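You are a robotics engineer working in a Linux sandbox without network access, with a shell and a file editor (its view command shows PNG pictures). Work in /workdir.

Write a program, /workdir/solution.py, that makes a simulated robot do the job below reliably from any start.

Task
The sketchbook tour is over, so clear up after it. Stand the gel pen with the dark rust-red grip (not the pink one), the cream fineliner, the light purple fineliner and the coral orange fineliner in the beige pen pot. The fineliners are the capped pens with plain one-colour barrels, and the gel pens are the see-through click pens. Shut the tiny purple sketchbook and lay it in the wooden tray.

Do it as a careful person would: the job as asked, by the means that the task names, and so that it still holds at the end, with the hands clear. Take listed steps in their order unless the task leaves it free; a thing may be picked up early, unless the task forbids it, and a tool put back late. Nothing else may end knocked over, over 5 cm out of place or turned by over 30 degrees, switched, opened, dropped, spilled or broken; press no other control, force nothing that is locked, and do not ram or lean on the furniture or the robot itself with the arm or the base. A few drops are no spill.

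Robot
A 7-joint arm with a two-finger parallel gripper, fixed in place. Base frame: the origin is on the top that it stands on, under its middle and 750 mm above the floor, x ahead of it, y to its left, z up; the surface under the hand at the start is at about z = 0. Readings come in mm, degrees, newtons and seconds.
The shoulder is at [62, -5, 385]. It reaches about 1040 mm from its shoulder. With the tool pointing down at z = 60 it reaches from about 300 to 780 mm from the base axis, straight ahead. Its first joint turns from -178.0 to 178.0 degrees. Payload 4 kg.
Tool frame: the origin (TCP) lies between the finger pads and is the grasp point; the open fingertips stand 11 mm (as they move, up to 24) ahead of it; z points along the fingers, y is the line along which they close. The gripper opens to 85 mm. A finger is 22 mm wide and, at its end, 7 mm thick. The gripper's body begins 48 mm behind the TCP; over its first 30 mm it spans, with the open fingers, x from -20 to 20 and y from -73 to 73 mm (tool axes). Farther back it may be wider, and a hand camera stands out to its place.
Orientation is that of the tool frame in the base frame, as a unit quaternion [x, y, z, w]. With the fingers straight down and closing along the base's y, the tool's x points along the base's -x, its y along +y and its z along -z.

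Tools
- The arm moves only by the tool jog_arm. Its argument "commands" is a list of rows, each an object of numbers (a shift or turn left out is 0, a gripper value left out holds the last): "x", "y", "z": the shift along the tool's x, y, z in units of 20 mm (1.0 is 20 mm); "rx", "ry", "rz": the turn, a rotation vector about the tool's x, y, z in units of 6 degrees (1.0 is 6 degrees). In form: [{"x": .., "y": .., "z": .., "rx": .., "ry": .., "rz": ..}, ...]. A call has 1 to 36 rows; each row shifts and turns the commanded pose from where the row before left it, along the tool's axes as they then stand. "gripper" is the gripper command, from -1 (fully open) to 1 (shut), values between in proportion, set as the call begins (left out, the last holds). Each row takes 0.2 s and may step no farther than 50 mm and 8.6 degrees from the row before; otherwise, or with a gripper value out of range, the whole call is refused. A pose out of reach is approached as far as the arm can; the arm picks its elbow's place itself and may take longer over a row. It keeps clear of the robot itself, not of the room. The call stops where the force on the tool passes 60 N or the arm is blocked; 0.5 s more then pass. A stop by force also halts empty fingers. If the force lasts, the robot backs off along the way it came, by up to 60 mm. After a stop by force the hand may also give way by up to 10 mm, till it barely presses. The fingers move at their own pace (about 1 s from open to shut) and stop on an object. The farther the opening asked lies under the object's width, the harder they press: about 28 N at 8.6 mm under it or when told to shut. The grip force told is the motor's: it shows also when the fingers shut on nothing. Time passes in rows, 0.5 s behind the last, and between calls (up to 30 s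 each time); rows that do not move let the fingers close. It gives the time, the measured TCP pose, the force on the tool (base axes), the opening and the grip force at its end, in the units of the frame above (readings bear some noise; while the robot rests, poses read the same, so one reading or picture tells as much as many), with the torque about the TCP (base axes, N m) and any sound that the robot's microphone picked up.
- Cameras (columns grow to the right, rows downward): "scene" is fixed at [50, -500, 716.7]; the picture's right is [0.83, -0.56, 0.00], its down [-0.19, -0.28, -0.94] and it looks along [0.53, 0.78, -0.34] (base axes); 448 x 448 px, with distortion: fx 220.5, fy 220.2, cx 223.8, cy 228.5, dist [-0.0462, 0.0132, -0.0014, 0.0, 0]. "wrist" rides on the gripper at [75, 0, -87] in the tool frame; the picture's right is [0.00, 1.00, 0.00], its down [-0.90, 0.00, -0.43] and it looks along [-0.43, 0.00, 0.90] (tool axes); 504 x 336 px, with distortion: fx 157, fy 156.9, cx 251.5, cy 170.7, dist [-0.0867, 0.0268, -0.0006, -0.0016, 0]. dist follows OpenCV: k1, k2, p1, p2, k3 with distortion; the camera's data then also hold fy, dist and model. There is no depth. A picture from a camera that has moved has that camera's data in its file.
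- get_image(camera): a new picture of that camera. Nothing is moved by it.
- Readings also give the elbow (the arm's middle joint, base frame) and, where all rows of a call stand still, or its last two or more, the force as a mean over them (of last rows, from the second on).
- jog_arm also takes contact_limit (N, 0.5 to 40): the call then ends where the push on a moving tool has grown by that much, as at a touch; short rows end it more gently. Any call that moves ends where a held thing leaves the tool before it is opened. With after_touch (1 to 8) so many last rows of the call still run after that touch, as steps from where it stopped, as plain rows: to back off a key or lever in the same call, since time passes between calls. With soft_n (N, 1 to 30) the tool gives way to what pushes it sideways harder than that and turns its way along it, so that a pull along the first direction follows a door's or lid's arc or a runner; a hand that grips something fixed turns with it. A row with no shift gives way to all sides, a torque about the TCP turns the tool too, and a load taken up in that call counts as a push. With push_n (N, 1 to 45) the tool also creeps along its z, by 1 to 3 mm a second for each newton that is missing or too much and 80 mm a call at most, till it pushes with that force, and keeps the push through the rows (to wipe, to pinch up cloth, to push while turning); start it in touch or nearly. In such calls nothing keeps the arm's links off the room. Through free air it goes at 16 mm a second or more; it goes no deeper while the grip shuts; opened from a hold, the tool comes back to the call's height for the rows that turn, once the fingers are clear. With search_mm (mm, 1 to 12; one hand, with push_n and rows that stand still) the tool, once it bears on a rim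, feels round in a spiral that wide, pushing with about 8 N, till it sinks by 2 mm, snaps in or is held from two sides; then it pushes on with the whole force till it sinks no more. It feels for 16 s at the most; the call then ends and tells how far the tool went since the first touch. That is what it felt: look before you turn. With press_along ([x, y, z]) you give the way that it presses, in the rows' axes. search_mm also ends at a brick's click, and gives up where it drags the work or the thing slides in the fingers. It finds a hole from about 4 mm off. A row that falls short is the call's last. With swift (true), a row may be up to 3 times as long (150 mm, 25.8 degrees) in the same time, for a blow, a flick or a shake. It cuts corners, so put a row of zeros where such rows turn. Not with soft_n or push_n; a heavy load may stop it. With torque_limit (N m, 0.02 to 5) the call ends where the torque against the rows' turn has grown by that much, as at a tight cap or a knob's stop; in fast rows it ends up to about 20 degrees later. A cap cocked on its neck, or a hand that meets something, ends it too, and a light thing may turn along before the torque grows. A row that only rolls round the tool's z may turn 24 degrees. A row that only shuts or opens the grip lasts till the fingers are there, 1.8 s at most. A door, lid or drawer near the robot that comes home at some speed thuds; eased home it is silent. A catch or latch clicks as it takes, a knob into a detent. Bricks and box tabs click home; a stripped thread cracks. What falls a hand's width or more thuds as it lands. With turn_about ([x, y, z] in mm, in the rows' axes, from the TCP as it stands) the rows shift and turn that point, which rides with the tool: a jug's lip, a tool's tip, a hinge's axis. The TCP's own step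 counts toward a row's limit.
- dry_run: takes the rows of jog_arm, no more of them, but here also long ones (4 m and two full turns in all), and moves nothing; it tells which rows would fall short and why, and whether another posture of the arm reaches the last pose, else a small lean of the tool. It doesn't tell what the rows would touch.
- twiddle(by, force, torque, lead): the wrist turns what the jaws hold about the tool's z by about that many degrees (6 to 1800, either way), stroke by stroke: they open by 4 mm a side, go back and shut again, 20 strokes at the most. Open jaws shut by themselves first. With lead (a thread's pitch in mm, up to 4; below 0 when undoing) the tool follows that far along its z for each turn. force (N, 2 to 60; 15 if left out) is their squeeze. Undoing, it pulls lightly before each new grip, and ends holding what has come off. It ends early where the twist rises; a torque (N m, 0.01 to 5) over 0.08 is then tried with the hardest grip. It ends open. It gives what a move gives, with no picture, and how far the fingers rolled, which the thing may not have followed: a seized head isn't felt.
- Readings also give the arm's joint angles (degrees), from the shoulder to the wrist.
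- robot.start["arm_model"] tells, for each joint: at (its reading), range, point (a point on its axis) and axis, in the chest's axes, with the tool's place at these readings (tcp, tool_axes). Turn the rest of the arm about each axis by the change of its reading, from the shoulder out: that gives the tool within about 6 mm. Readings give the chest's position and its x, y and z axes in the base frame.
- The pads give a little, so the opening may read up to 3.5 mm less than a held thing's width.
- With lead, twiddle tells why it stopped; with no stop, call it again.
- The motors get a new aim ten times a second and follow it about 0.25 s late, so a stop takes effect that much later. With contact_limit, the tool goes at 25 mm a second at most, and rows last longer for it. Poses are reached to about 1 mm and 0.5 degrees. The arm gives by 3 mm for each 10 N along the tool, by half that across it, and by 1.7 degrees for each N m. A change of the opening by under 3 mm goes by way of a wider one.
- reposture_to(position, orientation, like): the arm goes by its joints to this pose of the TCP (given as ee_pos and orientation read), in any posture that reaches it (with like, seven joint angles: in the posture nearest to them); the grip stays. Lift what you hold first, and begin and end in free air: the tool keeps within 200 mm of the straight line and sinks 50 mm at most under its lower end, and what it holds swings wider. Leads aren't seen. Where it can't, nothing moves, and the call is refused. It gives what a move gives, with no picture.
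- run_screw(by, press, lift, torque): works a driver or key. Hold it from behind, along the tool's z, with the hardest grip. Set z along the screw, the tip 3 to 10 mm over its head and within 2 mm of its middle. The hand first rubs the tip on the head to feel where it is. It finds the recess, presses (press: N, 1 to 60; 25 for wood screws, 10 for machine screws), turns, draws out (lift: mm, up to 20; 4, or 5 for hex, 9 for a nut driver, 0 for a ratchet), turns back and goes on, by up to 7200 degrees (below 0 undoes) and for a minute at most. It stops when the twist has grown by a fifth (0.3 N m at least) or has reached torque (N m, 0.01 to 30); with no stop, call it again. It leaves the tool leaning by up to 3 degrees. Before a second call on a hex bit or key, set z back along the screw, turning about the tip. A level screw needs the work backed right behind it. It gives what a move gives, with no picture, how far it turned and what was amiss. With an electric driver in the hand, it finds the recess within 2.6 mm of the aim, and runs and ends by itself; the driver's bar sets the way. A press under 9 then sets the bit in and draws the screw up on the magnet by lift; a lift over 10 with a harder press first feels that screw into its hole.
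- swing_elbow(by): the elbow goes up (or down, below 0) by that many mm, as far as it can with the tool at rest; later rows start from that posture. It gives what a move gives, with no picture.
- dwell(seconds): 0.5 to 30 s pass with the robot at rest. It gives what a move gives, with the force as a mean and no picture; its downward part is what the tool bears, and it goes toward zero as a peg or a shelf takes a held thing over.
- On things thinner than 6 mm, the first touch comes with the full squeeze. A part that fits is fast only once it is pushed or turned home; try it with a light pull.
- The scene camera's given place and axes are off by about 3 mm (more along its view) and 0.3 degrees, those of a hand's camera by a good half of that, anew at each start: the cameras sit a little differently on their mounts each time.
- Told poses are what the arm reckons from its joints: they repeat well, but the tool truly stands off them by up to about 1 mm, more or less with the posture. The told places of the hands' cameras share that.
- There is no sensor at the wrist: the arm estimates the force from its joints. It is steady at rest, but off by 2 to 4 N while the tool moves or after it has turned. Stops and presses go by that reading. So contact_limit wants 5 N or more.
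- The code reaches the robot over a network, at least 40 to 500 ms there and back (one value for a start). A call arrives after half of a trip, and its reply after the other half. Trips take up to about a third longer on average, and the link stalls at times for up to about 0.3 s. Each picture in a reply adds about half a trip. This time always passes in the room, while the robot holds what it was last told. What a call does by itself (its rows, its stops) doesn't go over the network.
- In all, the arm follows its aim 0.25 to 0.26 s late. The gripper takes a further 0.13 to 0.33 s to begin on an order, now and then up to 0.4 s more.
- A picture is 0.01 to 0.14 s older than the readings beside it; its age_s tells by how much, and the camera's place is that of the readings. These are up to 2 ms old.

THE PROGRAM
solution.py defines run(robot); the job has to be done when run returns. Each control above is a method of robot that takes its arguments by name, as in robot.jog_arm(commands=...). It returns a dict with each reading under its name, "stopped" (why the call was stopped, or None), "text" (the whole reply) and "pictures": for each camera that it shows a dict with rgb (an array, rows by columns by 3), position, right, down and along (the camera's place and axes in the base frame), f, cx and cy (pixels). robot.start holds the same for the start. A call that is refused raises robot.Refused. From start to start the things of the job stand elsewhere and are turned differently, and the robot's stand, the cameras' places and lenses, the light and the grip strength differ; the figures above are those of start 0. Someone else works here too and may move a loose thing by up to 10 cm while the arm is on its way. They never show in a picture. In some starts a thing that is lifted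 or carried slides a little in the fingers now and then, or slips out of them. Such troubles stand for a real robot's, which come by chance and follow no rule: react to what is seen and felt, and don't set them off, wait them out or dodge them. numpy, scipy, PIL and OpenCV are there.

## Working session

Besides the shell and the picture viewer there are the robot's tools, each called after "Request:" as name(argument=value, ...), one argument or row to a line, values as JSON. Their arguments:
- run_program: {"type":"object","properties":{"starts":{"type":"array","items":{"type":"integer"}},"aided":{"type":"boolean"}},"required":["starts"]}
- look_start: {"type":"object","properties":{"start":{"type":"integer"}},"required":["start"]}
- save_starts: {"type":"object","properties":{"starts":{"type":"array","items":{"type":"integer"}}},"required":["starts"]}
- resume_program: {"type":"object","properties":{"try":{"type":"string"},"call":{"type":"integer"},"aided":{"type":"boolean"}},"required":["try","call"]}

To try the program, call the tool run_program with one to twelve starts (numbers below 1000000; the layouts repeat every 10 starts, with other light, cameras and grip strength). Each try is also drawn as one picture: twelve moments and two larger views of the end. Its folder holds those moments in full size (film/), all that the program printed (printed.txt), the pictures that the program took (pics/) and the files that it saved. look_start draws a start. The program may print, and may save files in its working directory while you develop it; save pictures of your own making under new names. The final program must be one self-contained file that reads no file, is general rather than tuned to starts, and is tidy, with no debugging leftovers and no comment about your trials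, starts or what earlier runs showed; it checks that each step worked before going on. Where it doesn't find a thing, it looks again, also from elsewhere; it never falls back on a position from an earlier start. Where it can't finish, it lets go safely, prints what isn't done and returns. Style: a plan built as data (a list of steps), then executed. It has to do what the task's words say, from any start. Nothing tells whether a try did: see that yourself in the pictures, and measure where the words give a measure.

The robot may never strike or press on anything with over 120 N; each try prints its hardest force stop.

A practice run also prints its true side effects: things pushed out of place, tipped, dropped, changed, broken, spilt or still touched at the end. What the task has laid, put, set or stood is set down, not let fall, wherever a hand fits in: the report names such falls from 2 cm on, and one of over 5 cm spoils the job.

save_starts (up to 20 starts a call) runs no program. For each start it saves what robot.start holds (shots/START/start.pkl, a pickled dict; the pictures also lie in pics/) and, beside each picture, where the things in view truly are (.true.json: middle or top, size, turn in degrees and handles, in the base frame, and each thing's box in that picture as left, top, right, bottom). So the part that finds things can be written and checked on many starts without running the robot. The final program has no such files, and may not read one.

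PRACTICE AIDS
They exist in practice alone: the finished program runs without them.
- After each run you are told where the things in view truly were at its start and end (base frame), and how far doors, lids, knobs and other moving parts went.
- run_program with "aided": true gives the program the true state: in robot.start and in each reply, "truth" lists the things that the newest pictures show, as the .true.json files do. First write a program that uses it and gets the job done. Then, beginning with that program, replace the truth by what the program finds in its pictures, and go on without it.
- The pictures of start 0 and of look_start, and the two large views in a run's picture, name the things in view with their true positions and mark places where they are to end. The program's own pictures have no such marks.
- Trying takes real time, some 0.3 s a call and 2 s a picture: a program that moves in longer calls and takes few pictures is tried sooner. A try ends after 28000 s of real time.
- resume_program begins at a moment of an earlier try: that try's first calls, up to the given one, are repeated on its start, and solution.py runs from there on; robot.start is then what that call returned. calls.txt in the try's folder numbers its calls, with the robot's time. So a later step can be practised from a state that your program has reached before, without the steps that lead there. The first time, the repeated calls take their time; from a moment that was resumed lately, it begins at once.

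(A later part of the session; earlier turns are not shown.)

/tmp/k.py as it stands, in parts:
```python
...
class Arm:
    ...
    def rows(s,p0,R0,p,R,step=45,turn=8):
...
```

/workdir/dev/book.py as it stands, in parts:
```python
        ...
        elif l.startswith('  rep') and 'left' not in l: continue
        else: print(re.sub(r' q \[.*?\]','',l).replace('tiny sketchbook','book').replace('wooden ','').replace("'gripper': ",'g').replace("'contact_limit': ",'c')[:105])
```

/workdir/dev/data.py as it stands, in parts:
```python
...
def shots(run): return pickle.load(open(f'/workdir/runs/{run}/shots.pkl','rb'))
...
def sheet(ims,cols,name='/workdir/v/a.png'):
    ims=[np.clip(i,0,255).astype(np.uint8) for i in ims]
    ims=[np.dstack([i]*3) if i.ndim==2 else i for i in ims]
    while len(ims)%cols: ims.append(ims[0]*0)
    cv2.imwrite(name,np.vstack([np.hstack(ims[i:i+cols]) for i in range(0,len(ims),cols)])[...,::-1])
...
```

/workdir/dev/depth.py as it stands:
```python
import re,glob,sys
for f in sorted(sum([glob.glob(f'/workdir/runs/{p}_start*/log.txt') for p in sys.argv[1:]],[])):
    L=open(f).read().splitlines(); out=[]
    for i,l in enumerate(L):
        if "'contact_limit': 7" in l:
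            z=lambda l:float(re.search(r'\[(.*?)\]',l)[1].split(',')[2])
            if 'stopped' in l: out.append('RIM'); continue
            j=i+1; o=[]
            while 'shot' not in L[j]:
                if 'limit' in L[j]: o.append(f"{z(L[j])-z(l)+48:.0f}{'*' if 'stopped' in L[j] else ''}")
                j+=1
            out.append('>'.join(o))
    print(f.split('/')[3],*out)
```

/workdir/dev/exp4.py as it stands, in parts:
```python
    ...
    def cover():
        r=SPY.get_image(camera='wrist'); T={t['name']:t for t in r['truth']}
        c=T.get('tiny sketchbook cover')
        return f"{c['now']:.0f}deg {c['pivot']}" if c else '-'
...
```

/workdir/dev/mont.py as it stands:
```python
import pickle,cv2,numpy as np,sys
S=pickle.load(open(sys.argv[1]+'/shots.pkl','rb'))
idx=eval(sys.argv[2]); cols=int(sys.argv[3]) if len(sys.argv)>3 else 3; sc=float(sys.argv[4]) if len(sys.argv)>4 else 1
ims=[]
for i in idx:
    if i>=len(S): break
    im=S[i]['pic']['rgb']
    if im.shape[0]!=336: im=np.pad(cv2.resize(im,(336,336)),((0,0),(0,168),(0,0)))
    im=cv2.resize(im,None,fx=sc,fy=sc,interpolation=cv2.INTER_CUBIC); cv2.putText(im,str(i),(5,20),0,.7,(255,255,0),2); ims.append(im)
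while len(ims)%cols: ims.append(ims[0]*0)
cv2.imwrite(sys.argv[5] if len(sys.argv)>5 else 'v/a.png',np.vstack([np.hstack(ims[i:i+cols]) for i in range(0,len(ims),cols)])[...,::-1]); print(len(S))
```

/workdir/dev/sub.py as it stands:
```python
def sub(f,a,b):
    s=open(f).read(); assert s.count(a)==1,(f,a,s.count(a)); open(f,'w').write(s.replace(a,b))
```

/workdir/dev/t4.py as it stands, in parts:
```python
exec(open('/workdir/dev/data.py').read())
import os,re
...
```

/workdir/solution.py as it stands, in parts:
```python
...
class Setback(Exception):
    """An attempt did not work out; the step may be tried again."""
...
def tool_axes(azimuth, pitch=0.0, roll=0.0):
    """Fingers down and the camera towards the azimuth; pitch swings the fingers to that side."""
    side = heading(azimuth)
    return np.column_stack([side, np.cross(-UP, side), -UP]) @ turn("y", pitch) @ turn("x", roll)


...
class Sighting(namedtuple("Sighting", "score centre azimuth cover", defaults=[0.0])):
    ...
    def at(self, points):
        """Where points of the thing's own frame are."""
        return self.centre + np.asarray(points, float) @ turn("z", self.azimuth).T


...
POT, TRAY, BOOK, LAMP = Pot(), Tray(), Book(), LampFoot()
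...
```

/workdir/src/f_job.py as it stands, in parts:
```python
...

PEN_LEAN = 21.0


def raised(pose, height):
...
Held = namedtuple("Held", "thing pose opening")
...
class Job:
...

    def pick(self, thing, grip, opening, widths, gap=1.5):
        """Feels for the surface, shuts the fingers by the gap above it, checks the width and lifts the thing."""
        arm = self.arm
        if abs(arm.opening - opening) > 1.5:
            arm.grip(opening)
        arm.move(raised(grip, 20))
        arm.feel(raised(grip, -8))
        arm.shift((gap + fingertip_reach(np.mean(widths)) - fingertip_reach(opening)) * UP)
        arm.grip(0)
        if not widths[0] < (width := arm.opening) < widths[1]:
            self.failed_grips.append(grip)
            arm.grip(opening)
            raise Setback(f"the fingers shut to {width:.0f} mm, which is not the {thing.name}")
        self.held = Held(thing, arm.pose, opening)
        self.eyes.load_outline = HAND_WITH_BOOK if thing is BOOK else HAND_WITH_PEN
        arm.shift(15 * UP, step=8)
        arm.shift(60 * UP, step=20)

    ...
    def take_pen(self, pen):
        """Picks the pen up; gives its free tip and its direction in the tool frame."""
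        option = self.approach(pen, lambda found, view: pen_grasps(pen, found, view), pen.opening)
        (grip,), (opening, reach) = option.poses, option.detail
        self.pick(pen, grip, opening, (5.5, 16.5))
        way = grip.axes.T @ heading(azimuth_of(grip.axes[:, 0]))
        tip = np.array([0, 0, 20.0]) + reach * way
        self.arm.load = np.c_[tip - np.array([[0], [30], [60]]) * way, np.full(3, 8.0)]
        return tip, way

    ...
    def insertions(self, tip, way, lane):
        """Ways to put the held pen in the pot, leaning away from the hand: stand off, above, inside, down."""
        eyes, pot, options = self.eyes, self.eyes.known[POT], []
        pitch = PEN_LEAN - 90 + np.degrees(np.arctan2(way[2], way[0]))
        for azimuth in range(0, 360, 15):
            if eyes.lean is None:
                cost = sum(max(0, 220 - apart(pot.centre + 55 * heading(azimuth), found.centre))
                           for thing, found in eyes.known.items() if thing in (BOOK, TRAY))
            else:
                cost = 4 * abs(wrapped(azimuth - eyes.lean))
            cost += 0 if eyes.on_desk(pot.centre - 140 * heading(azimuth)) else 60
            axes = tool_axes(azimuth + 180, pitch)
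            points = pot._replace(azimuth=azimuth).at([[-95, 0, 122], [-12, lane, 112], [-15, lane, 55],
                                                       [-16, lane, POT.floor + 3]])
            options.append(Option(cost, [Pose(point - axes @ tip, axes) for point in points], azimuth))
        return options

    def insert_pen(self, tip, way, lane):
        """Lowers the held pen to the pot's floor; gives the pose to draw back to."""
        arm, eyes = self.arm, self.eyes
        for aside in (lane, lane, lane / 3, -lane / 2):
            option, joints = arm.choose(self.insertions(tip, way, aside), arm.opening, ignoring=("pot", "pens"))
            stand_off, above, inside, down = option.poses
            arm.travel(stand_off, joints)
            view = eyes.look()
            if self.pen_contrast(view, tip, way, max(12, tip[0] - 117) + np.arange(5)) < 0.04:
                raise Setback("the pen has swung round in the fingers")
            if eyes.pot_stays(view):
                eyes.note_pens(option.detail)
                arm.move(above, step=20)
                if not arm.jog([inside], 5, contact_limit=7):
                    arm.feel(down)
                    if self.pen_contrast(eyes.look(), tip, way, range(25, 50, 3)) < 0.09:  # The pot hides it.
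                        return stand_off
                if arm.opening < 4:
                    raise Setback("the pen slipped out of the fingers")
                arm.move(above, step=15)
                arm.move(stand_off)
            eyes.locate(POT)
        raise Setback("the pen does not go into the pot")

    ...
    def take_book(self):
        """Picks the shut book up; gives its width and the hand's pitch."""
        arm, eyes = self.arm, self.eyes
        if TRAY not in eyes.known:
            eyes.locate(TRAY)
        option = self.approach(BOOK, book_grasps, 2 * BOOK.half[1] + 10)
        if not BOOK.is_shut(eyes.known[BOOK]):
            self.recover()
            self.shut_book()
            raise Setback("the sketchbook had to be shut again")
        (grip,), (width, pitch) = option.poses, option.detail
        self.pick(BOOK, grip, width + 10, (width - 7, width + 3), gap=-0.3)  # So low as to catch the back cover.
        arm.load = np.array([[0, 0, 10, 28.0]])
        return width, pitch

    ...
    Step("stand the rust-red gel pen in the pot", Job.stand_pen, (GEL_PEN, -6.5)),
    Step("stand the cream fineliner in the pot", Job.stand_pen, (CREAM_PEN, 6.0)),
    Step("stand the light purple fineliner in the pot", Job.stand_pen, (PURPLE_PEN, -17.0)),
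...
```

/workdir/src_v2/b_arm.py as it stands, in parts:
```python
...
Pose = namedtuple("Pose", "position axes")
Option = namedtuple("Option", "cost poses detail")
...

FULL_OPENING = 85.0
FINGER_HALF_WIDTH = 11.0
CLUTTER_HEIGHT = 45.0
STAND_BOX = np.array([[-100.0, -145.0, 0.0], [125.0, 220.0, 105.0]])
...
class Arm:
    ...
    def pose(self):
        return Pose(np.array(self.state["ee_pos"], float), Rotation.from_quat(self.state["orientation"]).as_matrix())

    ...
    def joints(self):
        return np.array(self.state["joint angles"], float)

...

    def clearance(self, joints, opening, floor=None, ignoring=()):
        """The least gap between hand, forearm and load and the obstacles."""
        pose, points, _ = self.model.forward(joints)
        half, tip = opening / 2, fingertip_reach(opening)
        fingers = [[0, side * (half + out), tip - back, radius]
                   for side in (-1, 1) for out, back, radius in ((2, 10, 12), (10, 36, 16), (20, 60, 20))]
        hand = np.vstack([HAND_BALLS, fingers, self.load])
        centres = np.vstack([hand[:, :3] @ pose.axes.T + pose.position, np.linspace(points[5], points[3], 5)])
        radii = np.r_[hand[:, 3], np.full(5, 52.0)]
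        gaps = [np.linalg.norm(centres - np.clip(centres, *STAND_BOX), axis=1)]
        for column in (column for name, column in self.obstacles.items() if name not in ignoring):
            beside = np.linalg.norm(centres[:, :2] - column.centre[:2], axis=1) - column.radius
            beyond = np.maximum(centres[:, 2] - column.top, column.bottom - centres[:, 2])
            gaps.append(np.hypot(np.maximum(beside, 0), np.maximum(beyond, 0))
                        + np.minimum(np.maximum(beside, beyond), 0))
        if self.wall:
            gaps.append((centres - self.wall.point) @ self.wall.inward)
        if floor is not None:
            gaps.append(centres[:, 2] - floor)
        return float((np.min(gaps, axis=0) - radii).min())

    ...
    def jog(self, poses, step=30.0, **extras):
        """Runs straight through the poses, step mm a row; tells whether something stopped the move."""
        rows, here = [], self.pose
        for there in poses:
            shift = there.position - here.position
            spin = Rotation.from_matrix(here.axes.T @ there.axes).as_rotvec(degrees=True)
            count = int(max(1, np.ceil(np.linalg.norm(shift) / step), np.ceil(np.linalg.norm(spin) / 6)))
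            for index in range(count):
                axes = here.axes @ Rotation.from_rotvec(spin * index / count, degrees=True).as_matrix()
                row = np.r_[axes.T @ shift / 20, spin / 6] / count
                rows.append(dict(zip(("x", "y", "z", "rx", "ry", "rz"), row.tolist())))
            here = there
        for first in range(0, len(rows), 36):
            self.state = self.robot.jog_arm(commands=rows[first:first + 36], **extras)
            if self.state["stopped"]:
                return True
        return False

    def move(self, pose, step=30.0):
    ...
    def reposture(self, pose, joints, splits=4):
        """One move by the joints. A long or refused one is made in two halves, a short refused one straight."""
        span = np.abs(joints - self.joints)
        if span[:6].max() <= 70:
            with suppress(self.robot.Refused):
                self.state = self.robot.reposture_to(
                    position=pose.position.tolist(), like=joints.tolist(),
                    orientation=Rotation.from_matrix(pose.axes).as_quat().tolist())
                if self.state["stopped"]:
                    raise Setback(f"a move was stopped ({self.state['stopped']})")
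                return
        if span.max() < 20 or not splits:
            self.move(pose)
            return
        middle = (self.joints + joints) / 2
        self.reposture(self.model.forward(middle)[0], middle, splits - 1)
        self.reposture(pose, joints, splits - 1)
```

```bash
cd /workdir; sed -n '/does not show/,/does not go/p' runs/017_start104/log.txt | grep -v "choose\|  rep" | sed "s/'gripper': /g/; s/'contact_limit': /c/; s/ fineliner//; s/ q \[.*\]//" | cut -c1-100 | head -60; grep -B3 "standing light.*0.62" runs/017_start107/log.txt | grep shot
```

```text
PRINT Setback in 'stand the coral in the pot': the coral fineliner does not show in the pot
  jog  334.6 [435.8, 465.5, 212.1] F [2.6, 0.3, -1.8] w 85.0  
  jog {g-1.0} 335.4 [435.8, 465.5, 212.1] F [2.5, 0.4, -1.7] w 85.0  
  shot 45 wrist
    find coral 1.00 [664.3 346.1   0. ] az 269.9 c 0 0.2s
  shot 46 wrist
    find coral 1.00 [664.1 344.5   0. ] az 269.8 c 0 0.1s
  jog {g0.6} 346.7 [664.6, 381.1, 120.0] F [2.6, -0.2, -1.1] w 16.4  
  jog  348.0 [663.9, 383.3, 49.7] F [3.1, -0.4, -1.2] w 16.4  
  shot 47 wrist
    stays coral True 0.0s
  jog  349.1 [664.6, 382.2, 46.1] F [0.8, 0.2, -1.0] w 16.4  
  jog {c6.0} 352.2 [665.1, 383.8, 26.5] F [0.8, 0.7, 0.9] w 16.4 stopped in row 12: the force on the
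  jog  353.1 [664.9, 383.6, 27.2] F [0.5, 0.1, 0.4] w 16.4  
  jog {g1.0} 354.5 [665.0, 383.7, 27.3] F [1.2, 0.3, 0.6] w 9.4  
  jog  355.6 [664.6, 383.5, 42.4] F [-0.3, 0.8, 0.2] w 9.4  
  jog  357.1 [664.2, 383.5, 102.1] F [0.9, 0.7, 0.5] w 9.4  
  shot 48 wrist
    pen_contrast 0.479 0.0s
    find pen pot 0.19 [484.  584.4   0. ] az 0.0 c 0 0.1s
  shot 49 wrist
    find pen pot 0.73 [473.4 515.6   0. ] az 0.0 c 0 0.2s
  shot 50 wrist
    pen_contrast 0.484 0.0s
    find pen pot 0.18 [480.4 601.8   0. ] az 0.0 c 0 0.0s
  shot 51 wrist
    find pen pot 0.73 [473.8 515.8   0. ] az 0.0 c 0 0.2s
  shot 52 wrist
    pen_contrast 0.504 0.0s
    find pen pot 0.18 [484.  604.2   0. ] az 0.0 c 0 0.0s
  shot 53 wrist
    find pen pot 0.81 [473.6 516.8   0. ] az 0.0 c 0 0.2s
  shot 54 wrist
    pen_contrast 0.549 0.0s
    find pen pot 0.19 [489.3 585.5   0. ] az 0.0 c 0 0.0s
  shot 55 wrist
    find pen pot 0.78 [473.3 515.    0. ] az 0.0 c 0 0.2s
PRINT Setback in 'stand the coral in the pot': the pen does not go into the pot
  shot 40 wrist
```

```bash
cd /workdir; python - <<'E'
exec(open('dev/data.py').read())
ims=[]
for r,i in (('017_start104',48),('017_start104',49),('017_start104',41),('017_start100',24),('017_start107',39),('017_start107',40)):
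    im=shots(r)[i]['pic']['rgb'].copy();  cv2.putText(im,r[-3:]+' '+str(i),(5,20),0,.7,(255,255,0),2); ims.append(im)
sheet(ims,3)
E
grep -h -A1 pen_contrast runs/01[0567]_start*/log.txt | grep "find pen pot" | awk '{print $4}' | sort -n | tr '\n' ' '
```

```text
0.18 0.18 0.18 0.18 0.18 0.18 0.18 0.18 0.18 0.19 0.19 0.19 0.33 0.33 0.33 0.34 0.34 0.34 0.34 0.35 0.35 0.35 0.36 0.36 0.36 0.38 0.38 0.40 0.40 0.40 0.40 0.41 0.42 0.51 0.52 0.53 0.53 0.54 0.54 0.54 0.54 0.54 0.54 0.54 0.55 0.55 0.55 0.55 0.55 0.55 0.56 0.56 0.56 0.57 0.57 0.57 0.58 0.58 0.58 0.58 0.67 0.68 0.68 0.68 0.69 0.69 0.69 0.70 0.71 0.71 0.73 0.73 0.75 0.75 0.76 0.77 0.77 0.81 0.85 0.86 0.86 0.87 0.88 0.90 0.93 0.94 0.94 0.95 0.96 0.97 0.97 0.97 0.98 0.99 0.99 0.99 1.00 1.00 1.00 1.00 1.00 1.00 1.00 1.00 1.00 1.00 1.00 1.00 1.00 1.00 1.00 1.00 1.00 1.00 
```

View /workdir/v/a.png

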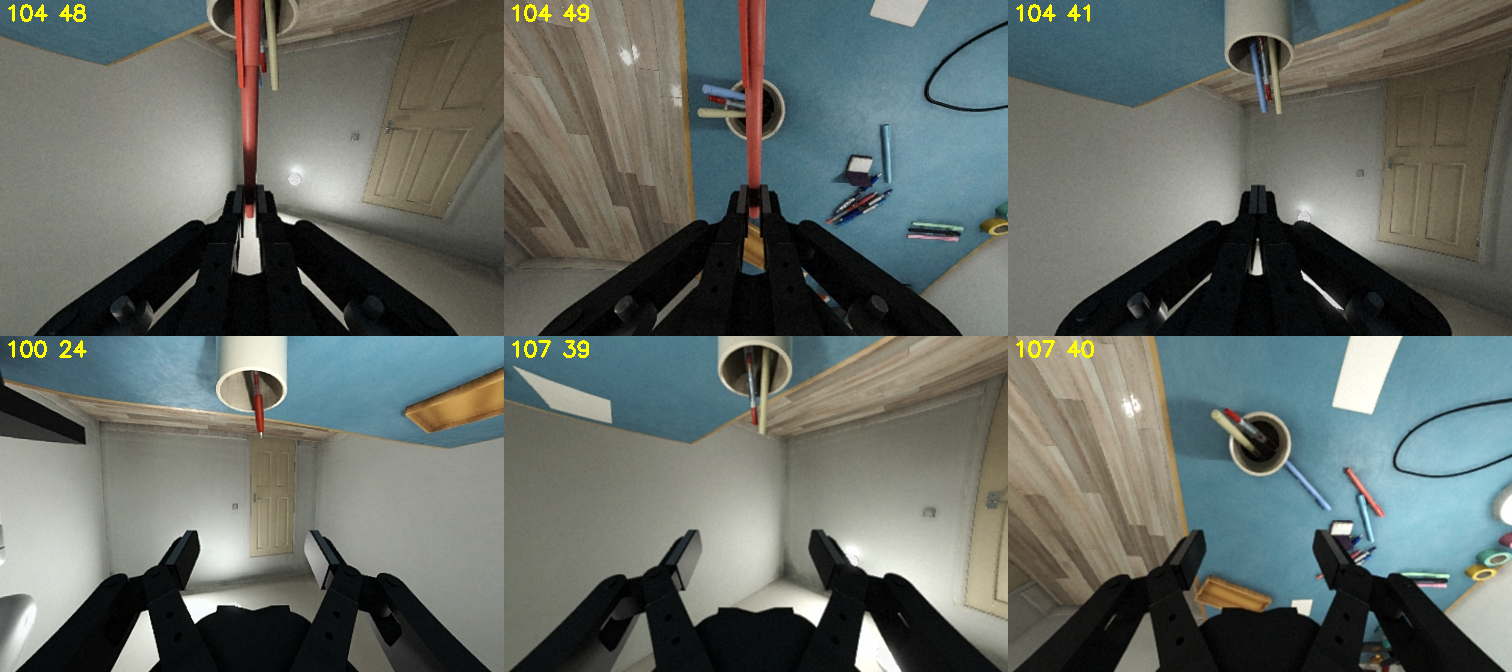

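```bash
cd /workdir; python - <<'E'
exec(open('dev/sub.py').read())
f='src/b_arm.py'
sub(f,"FULL_OPENING = 85.0\n","FULL_OPENING = 85.0\nEMPTY_OPENING = 4.0\n")
sub(f,'''    def clearance(self, joints''','''    def arrive(self, state):
        """Takes in the readings after a move; tells whether something stopped it."""
        self.state = state
        if len(self.load) and self.opening < EMPTY_OPENING:
            raise Setback("the load has slipped out of the fingers")
        return bool(state["stopped"])

    def clearance(self, joints''')
sub(f,'''        for first in range(0, len(rows), 36):
            self.state = self.robot.jog_arm(commands=rows[first:first + 36], **extras)
            if self.state["stopped"]:
                return True
        return False
''','''        return any(self.arrive(self.robot.jog_arm(commands=rows[first:first + 36], **extras))
                   for first in range(0, len(rows), 36))
''')
sub(f,'''                self.state = self.robot.reposture_to(
                    position=pose.position.tolist(), like=joints.tolist(),
                    orientation=Rotation.from_matrix(pose.axes).as_quat().tolist())
                if self.state["stopped"]:
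''','''                if self.arrive(self.robot.reposture_to(position=pose.position.tolist(), like=joints.tolist(),
                                                       orientation=Rotation.from_matrix(pose.axes).as_quat().tolist())):
''')
f='src/f_job.py'
sub(f,"def pick(self, thing, grip, opening, widths, gap=1.5):","def pick(self, thing, grip, opening, widths, gap, load):")
sub(f,"        self.held = Held(thing, arm.pose, opening)\n","        self.held, arm.load = Held(thing, arm.pose, opening), load\n")
sub(f,'''        self.pick(pen, grip, opening, (5.5, 16.5))
''','')
sub(f,'''        self.arm.load = np.c_[tip - np.array([[0], [30], [60]]) * way, np.full(3, 8.0)]
''','''        balls = np.c_[tip - np.array([[0], [30], [60]]) * way, np.full(3, 8.0)]
        self.pick(pen, grip, opening, widths=(5.5, 16.5), gap=1.5, load=balls)
''')
sub(f,'''        self.pick(BOOK, grip, width + 10, (width - 7, width + 3), gap=-0.3)  # So low as to catch the back cover.
        arm.load = np.array([[0, 0, 10, 28.0]])
''','''        # The fingertips brush the desk, so that they catch the back cover too.
        self.pick(BOOK, grip, width + 10, widths=(width - 7, width + 3), gap=-0.3, load=np.array([[0, 0, 10, 28.0]]))
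''')
sub(f,'''            axes = tool_axes(azimuth + 180, pitch)
            points = pot._replace(azimuth=azimuth).at([[-95, 0, 122], [-12, lane, 112], [-15, lane, 55],
                                                       [-16, lane, POT.floor + 3]])
            options.append(Option(cost, [Pose(point - axes @ tip, axes) for point in points], azimuth))
''','''            turns = [tool_axes(azimuth + 180, angle) for angle in (STAND_OFF_PITCH, pitch, pitch, pitch)]
            points = pot._replace(azimuth=azimuth).at([[-95, 0, 122], [-12, lane, 112], [-15, lane, 55],
                                                       [-16, lane, POT.floor + 3]])
            poses = [Pose(point - axes @ tip, axes) for point, axes in zip(points, turns)]
            options.append(Option(cost, poses, azimuth))
''')
sub(f,"PEN_LEAN = 21.0\n","PEN_LEAN = 21.0\nSTAND_OFF_PITCH = -55.0  # At this pitch the camera sees the pot beyond the held pen's tip.\n")
sub(f,'''                if arm.opening < 4:
                    raise Setback("the pen slipped out of the fingers")
''','')
sub(f,"            if arm.opening < 4:\n","            if arm.opening < EMPTY_OPENING:\n")
E
(cat src/*.py dev/spy.py; echo "MODES=['slip'];SALT=0;PSLIP=0.7"; cat dev/chaos.py) > solution.py
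```

```text
(no output)
```

Request:
run_program(
  starts=[100,104,107,108],
  aided=true,
)

```text
start 100: the program ran to its end; ended at 548 s after 304 calls; force stops 0; side effects: none; picture: runs/018_start100/film.png
truly, at the start (base frame, mm): gel pen middle [730.0, 280.0, 6.0], turned 38.0 degrees; pen pot middle [409.0, 75.0, 44.0], turned 96.0 degrees; fineliner pen middle [487.0, 272.0, 5.0], turned -33.0 degrees; fineliner pen middle [515.0, 268.0, 5.0], turned -44.0 degrees; fineliner pen middle [497.0, 234.0, 5.0], turned 135.0 degrees; tiny sketchbook cover middle [613.0, 205.0, 18.0], turned to 115.0 degrees (shut 0.0, open 180.0); wooden display tray middle [897.0, 31.0, 9.0], turned -15.0 degrees; watercolour card middle [300.0, 170.0, 0.0], turned -5.0 degrees
truly, at the end (base frame, mm): pen pot middle [409.0, 75.0, 44.0], turned 96.0 degrees; fineliner pen middle [400.0, 50.0, 75.0], turned -145.0 degrees; tiny sketchbook cover middle [857.0, 42.0, 14.0], turned to -0.0 degrees (shut 0.0, open 180.0); wooden display tray middle [897.0, 30.0, 9.0], turned -15.0 degrees; tiny sketchbook charm middle [886.0, 66.0, 10.0], turned to -0.0 degrees (shut -70.0, open 70.0); drawing card middle [900.0, 165.0, 0.0], turned 4.0 degrees; gel pen middle [695.0, 232.0, 7.0], turned -132.0 degrees; cobalt gel pen middle [657.0, 229.0, 7.0], turned -119.0 degrees; light gel pen middle [719.0, 257.0, 6.0], turned 43.0 degrees; navy gel pen middle [694.0, 261.0, 6.0], turned 46.0 degrees; fineliner pen middle [562.0, 259.0, 5.0], turned -59.0 degrees; drawing card middle [1015.0, 160.0, 0.0], turned -7.0 degrees; tiny notebook cover middle [883.0, 302.0, 7.0], turned to -0.0 degrees (shut 0.0, open 180.0); tiny notebook middle [884.0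, 303.0, 3.0], turned -8.0 degrees; tiny notebook charm middle [910.0, 329.0, 5.0], turned to 0.0 degrees (shut -70.0, open 70.0); picture card middle [1135.0, 165.0, 0.0], turned 9.0 degrees
truly, parts that move: tiny sketchbook cover turns from 0 (shut) to 180 (open) degrees: 115 at the start, -0 to 115 on the way, -0 at the end; fourteenth tiny sketchbook leaf turns from 0 (shut) to 180 (open) degrees: -0 at the start, -0 to -0 on the way, -0 at the end; tiny notebook cover turns from 0 (shut) to 180 (open) degrees: -0 at the start, -0 to -0 on the way, -0 at the end; lamp arm turns from 0 (shut) to 50 (open) degrees: -0 at the start, -0 to -0 on the way, -0 at the end; tiny sketchbook charm turns from -70 (shut) to 70 (open) degrees: 0 at the start, -70 to 0.1 on the way, -0 at the end; navy pen button slides from 0 (shut) to 6 (open) mm: -0 at the start, -0 to -0 on the way, -0 at the end; rust pen button slides from 0 (shut) to 6 (open) mm: -0 at the start, -0 to -0 on the way, -0 at the end; coral pen button slides from 0 (shut) to 6 (open) mm: -0 at the start, -0 to -0 on the way, -0 at the end
CHAOS slip rust-red gel pen [432.5, 32.9, 227.1]
Setback in 'stand the rust-red gel pen in the pot': the load has slipped out of the fingers
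CHAOS slip cream fineliner [511.6, 306.6, 41.0]
Setback in 'stand the cream fineliner in the pot': the load has slipped out of the fingers
CHAOS slip light purple fineliner [398.4, 51.4, 245.8]
Setback in 'stand the light purple fineliner in the pot': the load has slipped out of the fingers
CHAOS slip coral fineliner [406.2, 173.1, 164.5]
Setback in 'stand the coral fineliner in the pot': the load has slipped out of the fingers
All done.

start 104: the program ran to its end; ended at 419 s after 242 calls; force stops 0; side effects: none; picture: runs/018_start104/film.png
truly, at the start (base frame, mm): gel pen middle [531.0, 134.0, 6.0], turned -97.0 degrees; pen pot middle [475.0, 511.0, 44.0], turned 99.0 degrees; fineliner pen middle [696.0, 312.0, 5.0], turned -168.0 degrees; fineliner pen middle [674.0, 295.0, 5.0], turned -179.0 degrees; fineliner pen middle [663.0, 332.0, 5.0], turned 0.0 degrees; tiny sketchbook cover middle [560.0, 270.0, 18.0], turned to 115.0 degrees (shut 0.0, open 180.0); wooden display tray middle [251.0, 254.0, 9.0], turned 99.0 degrees; gel pen middle [521.0, 194.0, 7.0], turned 93.0 degrees; cobalt gel pen middle [546.0, 222.0, 7.0], turned 106.0 degrees; navy gel pen middle [543.0, 173.0, 6.0], turned -89.0 degrees; light gel pen middle [521.0, 158.0, 6.0], turned -92.0 degrees; fourteenth tiny sketchbook leaf middle [578.0, 289.0, 9.0], turned to -0.0 degrees (shut 0.0, open 180.0); fineliner pen middle [635.0, 268.0, 5.0], turned 165.0 degrees; pen cap middle [664.0, 274.0, 6.0], turned 0.0 degrees; pen cap middle [649.0, 319.0, 6.0], turned 165.0 degrees; drawing card middle [329.0, 96.0, 0.0], turned -131.0 degrees
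truly, at the end (base frame, mm): gel pen middle [477.0, 519.0, 58.0], turned -17.0 degrees; pen pot middle [475.0, 511.0, 44.0], turned 99.0 degrees; fineliner pen middle [461.0, 528.0, 74.0], turned 25.0 degrees; fineliner pen middle [483.0, 535.0, 76.0], turned 15.0 degrees; fineliner pen middle [452.0, 525.0, 78.0], turned 13.0 degrees; tiny sketchbook cover middle [245.0, 295.0, 14.0], turned to -0.0 degrees (shut 0.0, open 180.0); tiny sketchbook middle [245.0, 295.0, 8.0], turned 10.0 degrees; wooden display tray middle [251.0, 253.0, 9.0], turned 99.0 degrees; drawing card middle [329.0, 96.0, 0.0], turned -131.0 degrees; gel pen middle [521.0, 194.0, 7.0], turned 93.0 degrees; light gel pen middle [521.0, 159.0, 6.0], turned -91.0 degrees; cobalt gel pen middle [546.0, 222.0, 7.0], turned 106.0 degrees; navy gel pen middle [543.0, 173.0, 6.0], turned -89.0 degrees; drawing card middle [244.0, 18.0, 0.0], turned -142.0 degrees; tiny notebook cover middle [438.0, 10.0, 7.0], turned to -0.0 degrees (shut 0.0, open 180.0); fineliner pen middle [635.0, 268.0, 5.0], turned 165.0 degrees
truly, parts that move: tiny sketchbook cover turns from 0 (shut) to 180 (open) degrees: 115 at the start, -0 to 115 on the way, -0 at the end; fourteenth tiny sketchbook leaf turns from 0 (shut) to 180 (open) degrees: -0 at the start, -0 to -0 on the way, -0 at the end; tiny notebook cover turns from 0 (shut) to 180 (open) degrees: -0 at the start, -0 to -0 on the way, -0 at the end; tiny sketchbook charm turns from -70 (shut) to 70 (open) degrees: 0 at the start, -70 to 0.3 on the way, -0 at the end; sky pen button slides from 0 (shut) to 6 (open) mm: -0 at the start, -0 to -0 on the way, -0 at the end; rust pen button slides from 0 (shut) to 6 (open) mm: -0 at the start, -0 to -0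 on the way, -0 at the end; navy pen button slides from 0 (shut) to 6 (open) mm: -0 at the start, -0 to -0 on the way, -0 at the end; cobalt pen button slides from 0 (shut) to 6 (open) mm: -0 at the start, -0 to -0 on the way, -0 at the end
CHAOS slip rust-red gel pen [602.4, 127.9, 141.9]
Setback in 'stand the rust-red gel pen in the pot': the load has slipped out of the fingers
CHAOS slip cream fineliner [704.3, 269.6, 41.2]
Setback in 'stand the cream fineliner in the pot': the load has slipped out of the fingers
CHAOS slip coral fineliner [662.9, 374.8, 100.0]
Setback in 'stand the coral fineliner in the pot': the load has slipped out of the fingers
All done.

start 107: the program ran to its end; ended at 718 s after 443 calls; force stops 0; side effects: none; picture: runs/018_start107/film.png
truly, at the start (base frame, mm): gel pen middle [531.0, 134.0, 6.0], turned -97.0 degrees; pen pot middle [563.0, 550.0, 44.0], turned -150.0 degrees; fineliner pen middle [696.0, 312.0, 5.0], turned -168.0 degrees; fineliner pen middle [674.0, 295.0, 5.0], turned -179.0 degrees; fineliner pen middle [663.0, 332.0, 5.0], turned 0.0 degrees; tiny sketchbook cover middle [560.0, 270.0, 18.0], turned to 115.0 degrees (shut 0.0, open 180.0); wooden display tray middle [216.0, 287.0, 9.0], turned -73.0 degrees
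truly, at the end (base frame, mm): gel pen middle [568.0, 547.0, 59.0], turned -33.0 degrees; pen pot middle [563.0, 550.0, 44.0], turned -150.0 degrees; fineliner pen middle [584.0, 557.0, 73.0], turned -154.0 degrees; fineliner pen middle [542.0, 624.0, 5.0], turned -38.0 degrees; fineliner pen middle [581.0, 567.0, 75.0], turned -85.0 degrees; tiny sketchbook cover middle [210.0, 309.0, 14.0], turned to -0.0 degrees (shut 0.0, open 180.0); tiny sketchbook middle [210.0, 310.0, 8.0], turned 18.0 degrees; wooden display tray middle [216.0, 287.0, 9.0], turned -73.0 degrees; drawing card middle [329.0, 96.0, 0.0], turned -131.0 degrees; gel pen middle [521.0, 194.0, 7.0], turned 93.0 degrees; cobalt gel pen middle [546.0, 222.0, 7.0], turned 106.0 degrees; light gel pen middle [521.0, 154.0, 5.0], turned -92.0 degrees; drawing card middle [244.0, 18.0, 0.0], turned -142.0 degrees; navy gel pen middle [543.0, 173.0, 6.0], turned -89.0 degrees; tiny notebook cover middle [438.0, 10.0, 7.0], turned to -0.0 degrees (shut 0.0, open 180.0); fineliner pen middle [634.0, 268.0, 5.0], turned 165.0 degrees
truly, parts that move: tiny sketchbook cover turns from 0 (shut) to 180 (open) degrees: 115 at the start, -0 to 115 on the way, -0 at the end; fourteenth tiny sketchbook leaf turns from 0 (shut) to 180 (open) degrees: -0 at the start, -0 to -0 on the way, -0 at the end; tiny notebook cover turns from 0 (shut) to 180 (open) degrees: -0 at the start, -0 to -0 on the way, -0 at the end; tiny sketchbook charm turns from -70 (shut) to 70 (open) degrees: 0 at the start, -70 to 0.2 on the way, -0 at the end; navy pen button slides from 0 (shut) to 6 (open) mm: -0 at the start, -0 to -0 on the way, -0 at the end; sky pen button slides from 0 (shut) to 6 (open) mm: -0 at the start, -0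 to -0 on the way, -0 at the end; rust pen button slides from 0 (shut) to 6 (open) mm: -0 at the start, -0 to -0 on the way, -0 at the end; cobalt pen button slides from 0 (shut) to 6 (open) mm: -0 at the start, -0 to -0 on the way, -0 at the end
CHAOS slip rust-red gel pen [601.7, 129.2, 142.3]
Setback in 'stand the rust-red gel pen in the pot': the load has slipped out of the fingers
CHAOS slip cream fineliner [702.4, 271.5, 100.6]
Setback in 'stand the cream fineliner in the pot': the load has slipped out of the fingers
CHAOS slip light purple fineliner [529.4, 551.9, 243.8]
Setback in 'stand the light purple fineliner in the pot': the load has slipped out of the fingers
Setback in 'stand the light purple fineliner in the pot': the light purple fineliner does not stay where it was seen
Setback in 'stand the light purple fineliner in the pot': the light purple fineliner does not stay where it was seen
Setback in 'stand the light purple fineliner in the pot': the light purple fineliner does not stay where it was seen
Setback in 'stand the light purple fineliner in the pot': the pen pot is nowhere to be seen
Setback in 'stand the light purple fineliner in the pot': the light purple fineliner does not stay where it was seen
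Not done: stand the light purple fineliner in the pot

start 108: the program ran to its end; ended at 431 s after 221 calls; force stops 0; side effects: none; picture: runs/018_start108/film.png
truly, at the start (base frame, mm): gel pen middle [531.0, 134.0, 6.0], turned -97.0 degrees; pen pot middle [679.0, 716.0, 44.0], turned -161.0 degrees; fineliner pen middle [696.0, 312.0, 5.0], turned -168.0 degrees; fineliner pen middle [674.0, 295.0, 5.0], turned -179.0 degrees; fineliner pen middle [663.0, 332.0, 5.0], turned 0.0 degrees; tiny sketchbook cover middle [560.0, 270.0, 18.0], turned to 115.0 degrees (shut 0.0, open 180.0); wooden display tray middle [357.0, 315.0, 9.0], turned -136.0 degrees; stapler lever middle [492.0, -266.0, 35.0], turned to -9.0 degrees (shut -9.0, open 0.0); tin lid middle [354.0, -85.0, 26.0], turned -125.0 degrees; stapler middle [495.0, -269.0, 17.0], turned -135.0 degrees; round tin middle [354.0, -85.0, 14.0], turned -125.0 degrees; embosser lever middle [402.0, -360.0, 54.0], turned to -14.0 degrees (shut -14.0, open 0.0); tiny notebook cover middle [438.0, 10.0, 7.0], turned to -0.0 degrees (shut 0.0, open 180.0); fineliner pen middle [659.0, -65.0, 5.0], turned 47.0 degrees; fineliner pen middle [669.0, -43.0, 5.0], turned 46.0 degrees; fineliner pen middle [679.0, -22.0, 5.0], turned 44.0 degrees
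truly, at the end (base frame, mm): gel pen middle [685.0, 719.0, 58.0], turned -79.0 degrees; pen pot middle [679.0, 716.0, 44.0], turned -161.0 degrees; fineliner pen middle [688.0, 735.0, 73.0], turned -124.0 degrees; fineliner pen middle [702.0, 716.0, 74.0], turned -153.0 degrees; fineliner pen middle [680.0, 742.0, 76.0], turned -60.0 degrees; tiny sketchbook cover middle [358.0, 314.0, 14.0], turned to -0.0 degrees (shut 0.0, open 180.0); wooden display tray middle [357.0, 315.0, 9.0], turned -136.0 degrees; drawing card middle [329.0, 96.0, 0.0], turned -131.0 degrees; cobalt pen button middle [480.0, 203.0, 5.0], slid to -0.0 (shut 0.0, open 6.0); gel pen middle [521.0, 194.0, 7.0], turned 93.0 degrees; cobalt gel pen middle [546.0, 222.0, 7.0], turned 106.0 degrees; light gel pen middle [521.0, 159.0, 6.0], turned -91.0 degrees; navy gel pen middle [543.0, 173.0, 6.0], turned -89.0 degrees; drawing card middle [244.0, 18.0, 0.0], turned -142.0 degrees; tiny notebook cover middle [438.0, 10.0, 7.0], turned to -0.0 degrees (shut 0.0, open 180.0); tiny notebook middle [438.0, 10.0, 3.0], turned -143.0 degrees
truly, parts that move: tiny sketchbook cover turns from 0 (shut) to 180 (open) degrees: 115 at the start, -0 to 115 on the way, -0 at the end; stapler lever turns from -9 (shut) to 0 (open) degrees: -9 at the start, -9 to -9 on the way, -9 at the end; embosser lever turns from -14 (shut) to 0 (open) degrees: -14 at the start, -14 to -14 on the way, -14 at the end; tiny notebook cover turns from 0 (shut) to 180 (open) degrees: -0 at the start, -0 to -0 on the way, -0 at the end; fourteenth tiny sketchbook leaf turns from 0 (shut) to 180 (open) degrees: -0 at the start, -0 to -0 on the way, -0 at the end; tiny sketchbook charm turns from -70 (shut) to 70 (open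) degrees: 0 at the start, -70 to 0.3 on the way, -0 at the end; navy pen button slides from 0 (shut) to 6 (open) mm: -0 at the start, -0 to -0 on the way, -0 at the end; sky pen button slides from 0 (shut) to 6 (open) mm: -0 at the start, -0 to -0 on the way, -0 at the end
CHAOS slip cream fineliner [703.7, 270.7, 100.4]
Setback in 'stand the cream fineliner in the pot': the load has slipped out of the fingers
CHAOS slip light purple fineliner [673.9, 237.0, 99.9]
Setback in 'stand the light purple fineliner in the pot': the load has slipped out of the fingers
All done.
```

```bash
cd /workdir; python dev/depth.py 018; grep -h -A1 pen_contrast runs/018_start*/log.txt | grep "find pen pot" | awk '{print $4}' | sort -n | tr '\n' ' '; echo; sed -n '/CHAOS slip light/,/does not stay/p' runs/018_start107/log.txt | grep -v "  rep" | sed "s/'gripper': /g/; s/'contact_limit': /c/; s/ fineliner//; s/ q \[.*\]//" | cut -c1-100 | head -50;  sed -n '/CHAOS slip light/,/nowhere/p' runs/018_start107/log.txt | grep -B1 "find pen pot" | grep -v "^--" | paste - - | cut -c1-90 | tail -24
```

```text
018_start100 4 5 4
018_start104 4 1 2 2
018_start107 1 4 2 5
018_start108 4 3 2 3
0.48 0.71 0.73 0.77 0.82 0.88 0.89 0.89 0.98 1.00 1.00 1.00 1.00 1.00 1.00 1.00 
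PRINT CHAOS slip light purple [529.4, 551.9, 243.8]
PRINT Setback in 'stand the light purple in the pot': the load has slipped out of the fingers
  jog {g1.0} 207.9 [529.3, 552.0, 244.1] F [-1.0, 1.5, -1.1] w 0.0  
  jog {g0.53} 209.1 [529.3, 552.0, 244.1] F [-1.1, 1.5, -0.9] w 20.0  
  jog  209.8 [529.3, 552.0, 244.1] F [-1.1, 1.7, -1.0] w 20.0  
  jog {g-1.0} 211.6 [529.3, 552.0, 244.1] F [-1.2, 1.6, -0.9] w 85.1  
  shot 36 scene
    find light purple 0.99 [674.  299.1   0. ] az 91.1 c 0 0.3s
    find light purple 0.50 [563.2 639.1   0. ] az 226.9 c 0 0.4s
    choose cost 6 None [50. 58.  0. 38.  0. 85.  0.] 0.0s
  shot 37 wrist
    find light purple 0.96 [539.7 624.5   0. ] az 46.5 c 0 0.3s
    choose cost 20 None [52. 67.  0. 46.  0. 67.  0.] 0.0s
  shot 38 wrist
    find light purple 0.82 [525.8 606.7   0. ] az 47.0 c 0 0.2s
    choose cost 75 (17.0, 135.0) [54. 60.  0. 73.  3. 33. -9.] 0.3s
  shot 39 wrist
    find light purple 1.00 [542.2 624.1   0. ] az 227.0 c 0 0.2s
    choose cost 20 None [52. 67.  0. 45.  0. 67.  0.] 0.0s
  shot 40 wrist
    find light purple 0.82 [520.7 601.6   0. ] az 406.9 c 0 0.2s
    choose cost 75 (17.0, 135.0) [ 54.  59.   0.  75.   4.  32. -10.] 0.2s
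  shot 41 wrist
    find light purple 1.00 [542.6 623.9   0. ] az 227.2 c 0 0.2s
    choose cost 20 None [52. 67.  0. 45.  0. 67.  0.] 0.0s
  shot 42 wrist
    find light purple 0.82 [521.5 602.1   0. ] az 46.8 c 0 0.2s
    choose cost 75 (17.0, 135.0) [ 54.  59.   0.  74.   4.  32. -10.] 0.2s
  shot 43 wrist
    find light purple 1.00 [542.5 624.4   0. ] az 227.1 c 0 0.2s
    choose cost 20 None [52. 67.  0. 45.  0. 67.  0.] 0.0s
  shot 44 wrist
    find light purple 0.82 [524.8 605.5   0. ] az 406.9 c 0 0.2s
    choose cost 75 (17.0, 135.0) [ 54.  59.   0.  73.   3.  33. -10.] 0.2s
  shot 45 wrist
    find light purple 1.00 [542.5 623.9   0. ] az 227.1 c 0 0.2s
PRINT Setback in 'stand the light purple in the pot': the light purple fineliner does not stay where
    find pen pot 0.85 [564.3 552.    0. ] az 0.0 c 0 0.1s	  shot 77 wrist
    find pen pot 0.37 [312.3 527.8   0. ] az 0.0 c 0 0.3s	  shot 78 wrist
    find pen pot 0.93 [562.9 553.    0. ] az 0.0 c 0 0.2s	  shot 79 wrist
    find pen pot 0.37 [312. 529.   0.] az 0.0 c 0 0.3s	  shot 80 wrist
    find pen pot 0.94 [561.4 551.6   0. ] az 0.0 c 0 0.2s	  shot 81 wrist
    find pen pot 0.37 [304.9 523.3   0. ] az 0.0 c 0 0.2s	  shot 82 wrist
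    find pen pot 0.31 [217.6 440.6   0. ] az 0.0 c 0 0.2s	  shot 83 wrist
    find pen pot 0.88 [562.6 552.9   0. ] az 0.0 c 0 0.2s	  shot 84 wrist
    find pen pot 0.35 [295.2 534.6   0. ] az 0.0 c 0 0.2s	  shot 85 wrist
    find pen pot 0.31 [ 334.8 -472.     0. ] az 0.0 c 0 0.1s	  shot 86 wrist
    find pen pot 0.47 [195.8 421.2   0. ] az 0.0 c 0 0.2s	  shot 87 wrist
    find pen pot 0.28 [202.8 440.    0. ] az 0.0 c 0 0.2s	  shot 88 wrist
    find pen pot 0.44 [552.5 574.    0. ] az 0.0 c 0 0.1s	  shot 89 wrist
    find pen pot 0.88 [561.7 554.5   0. ] az 0.0 c 0 0.1s	  shot 90 wrist
    find pen pot 0.37 [308.2 525.4   0. ] az 0.0 c 0 0.2s	  shot 91 wrist
    find pen pot 0.38 [1194.8  609.7    0. ] az 0.0 c 0 0.1s	  shot 92 wrist
    find pen pot 0.42 [1061.3  587.2    0. ] az 0.0 c 0 0.3s	  shot 93 wrist
    find pen pot 0.40 [  58.5 -187.8    0. ] az 0.0 c 0 0.3s	  shot 94 wrist
    find pen pot 0.38 [309.1 476.7   0. ] az 0.0 c 0 0.2s	  shot 95 wrist
    find pen pot 0.51 [1116.8  496.8    0. ] az 0.0 c 0 0.1s	  shot 96 wrist
    find pen pot 0.37 [  66.9 -199.     0. ] az 0.0 c 0 0.3s	  shot 97 wrist
    find pen pot 0.32 [ 152.5 -270.7    0. ] az 0.0 c 0 0.2s	  shot 98 wrist
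    find pen pot 0.26 [ 229.  -321.2    0. ] az 0.0 c 0 0.3s	  shot 99 wrist
    find pen pot 0.31 [ 253.1 -448.8    0. ] az 0.0 c 0 0.2s	
```

```bash
cd /workdir; python dev/mont.py runs/018_start107 "[37,38,39,77,78,79]" 3 1; grep -n -B3 -A2 "shot 77 \|shot 78 \|shot 79 " runs/018_start107/log.txt | cut -c1-130
```

```text
129
449-    find pen pot 0.85 [564.3 552.    0. ] az 0.0 c 0 0.1s
450-    choose cost 80 None [47. 48.  0. 58.  0. 74.  0.] 0.2s
451-  rep  408.9 [475.3, 454.1, 271.9] F [1.4, -1.0, 1.4] w 10.3 q [47 48  0 58  0 74  0]  
452:  shot 77 wrist
453-    find pen pot 0.37 [312.3 527.8   0. ] az 0.0 c 0 0.3s
454-    choose cost 6 None [32. 42.  0. 70.  0. 68.  0.] 0.0s
455-  rep  411.6 [544.6, 307.0, 272.1] F [1.2, -1.7, 2.1] w 10.3 q [32 42  0 69  0 69  0]  
456:  shot 78 wrist
457-    find pen pot 0.93 [562.9 553.    0. ] az 0.0 c 0 0.2s
458-    choose cost 80 None [48. 48.  0. 58.  0. 74.  0.] 0.2s
459-  rep  414.4 [473.9, 454.6, 272.3] F [2.0, -1.4, 2.0] w 10.3 q [47 48 -1 58  0 74  0]  
460:  shot 79 wrist
461-    find pen pot 0.37 [312. 529.   0.] az 0.0 c 0 0.3s
462-    choose cost 36 None [36. 63.  0. 30. -0. 72.  0.] 0.0s
```

View /workdir/v/a.png

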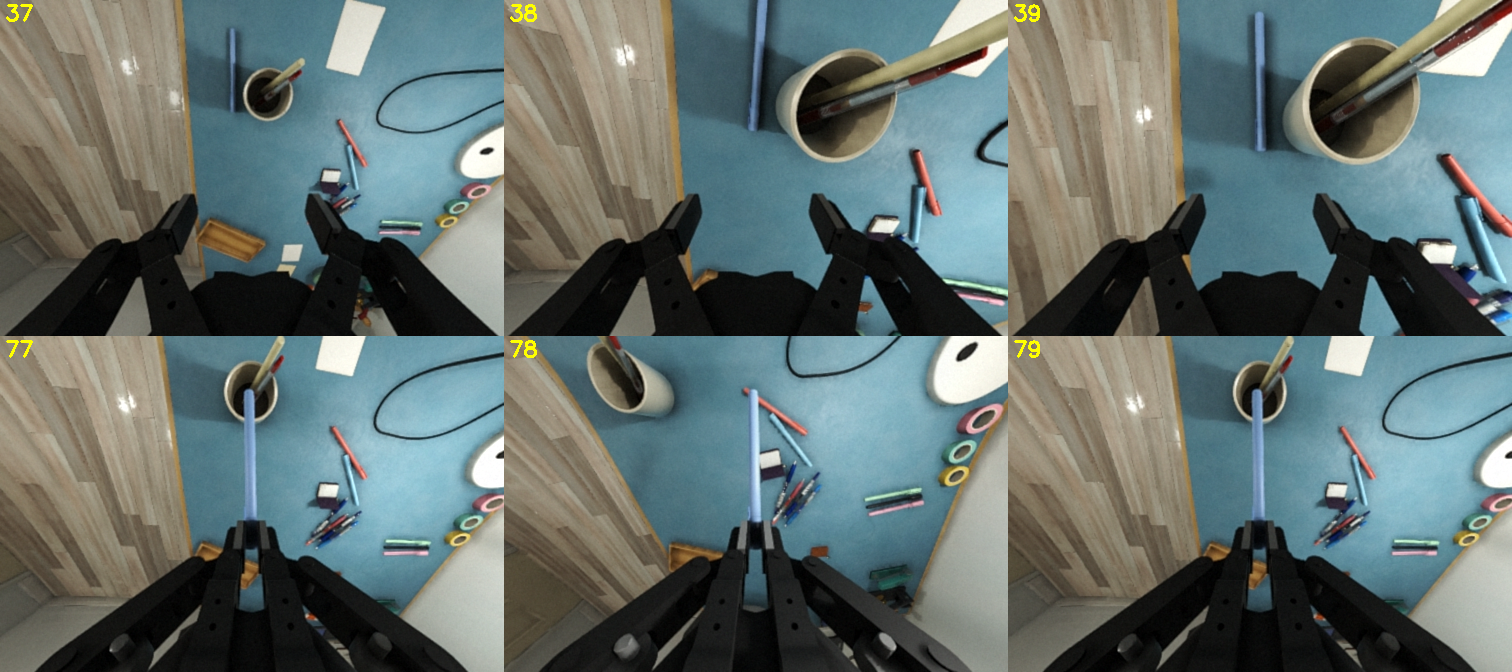

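```bash
cd /workdir; sed -n '405,448p' runs/018_start107/log.txt | grep -v "  rep" | sed "s/'gripper': /g/; s/'contact_limit': /c/; s/ fineliner//; s/ q \[.*\]//" | cut -c1-100;  python dev/mont.py runs/018_start107 "[71,72,73]" 3 1
```

```text
    find light purple 1.00 [542.7 624.7   0. ] az 227.3 c 0 0.2s
  jog {g0.6} 362.2 [462.0, 538.5, 59.9] F [1.5, -1.2, 2.1] w 16.8  
  jog  363.2 [493.4, 572.0, 49.9] F [0.9, -1.4, 1.5] w 17.2  
  shot 70 wrist
    stays light purple True 0.0s
  jog  364.1 [493.9, 571.9, 47.2] F [0.4, -1.0, 1.4] w 17.2  
  jog {c6.0} 366.9 [494.1, 571.5, 26.7] F [-0.1, 0.5, 2.4] w 16.8 stopped in row 11: the force on th
  jog  367.7 [494.1, 571.2, 27.3] F [0.9, -0.1, 1.5] w 17.2  
  jog {g1.0} 368.9 [494.1, 571.7, 29.1] F [-0.3, -0.2, 4.3] w 10.3  
  jog  369.9 [493.5, 571.5, 42.2] F [-0.5, 1.0, -1.3] w 10.3  
  jog  371.1 [493.4, 571.2, 102.5] F [-0.1, -0.7, 1.1] w 10.3  
    choose cost 0 0 [ 64.  54. -20.  77.  82.  69.  58.] 0.0s
  shot 71 wrist
    pen_contrast 0.413 0.0s
    find pen pot 0.48 [560.8 549.2   0. ] az 0.0 c 0 0.0s
  jog  383.8 [586.5, 535.5, 254.0] F [-2.4, 2.0, -1.6] w 10.3  
  jog {c7} 386.8 [585.4, 534.2, 196.5] F [0.7, -0.1, 0.8] w 10.3  
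  jog {c6.0} 391.0 [583.7, 534.2, 150.8] F [0.5, 0.5, 0.0] w 10.3  
  shot 72 wrist
    pen_contrast 0.139 0.0s
  jog  393.1 [587.2, 534.8, 253.7] F [1.1, 0.0, -0.8] w 10.3  
  jog  394.6 [463.9, 551.9, 268.0] F [0.1, 1.6, -1.3] w 10.3  
    choose cost 80 None [47. 48.  0. 58.  0. 74.  0.] 0.2s
  shot 73 wrist
    find pen pot 0.37 [310.3 527.8   0. ] az 0.0 c 0 0.3s
  shot 74 scene
    find pen pot 0.94 [563.3 550.4   0. ] az 0.0 c 0 0.1s
    find pen pot 0.94 [563.1 550.3   0. ] az 0.0 c 0 0.1s
    find pen pot 0.93 [562.8 550.4   0. ] az 0.0 c 0 0.1s
    find pen pot 0.94 [563.  550.4   0. ] az 0.0 c 0 0.1s
    find pen pot 0.37 [310.3 527.8   0. ] az 0.0 c 0 0.2s
    find pen pot 0.87 [569.2 550.2   0. ] az 0.0 c 0 0.2s
    choose cost 20 None [47. 47.  0. 60.  0. 73.  0.] 0.0s
  shot 75 wrist
    find pen pot 0.33 [275.2 501.2   0. ] az 0.0 c 0 0.2s
    choose cost 50 None [50. 53.  0. 53. -0. 59.  0.] 0.1s
  shot 76 wrist
129
```

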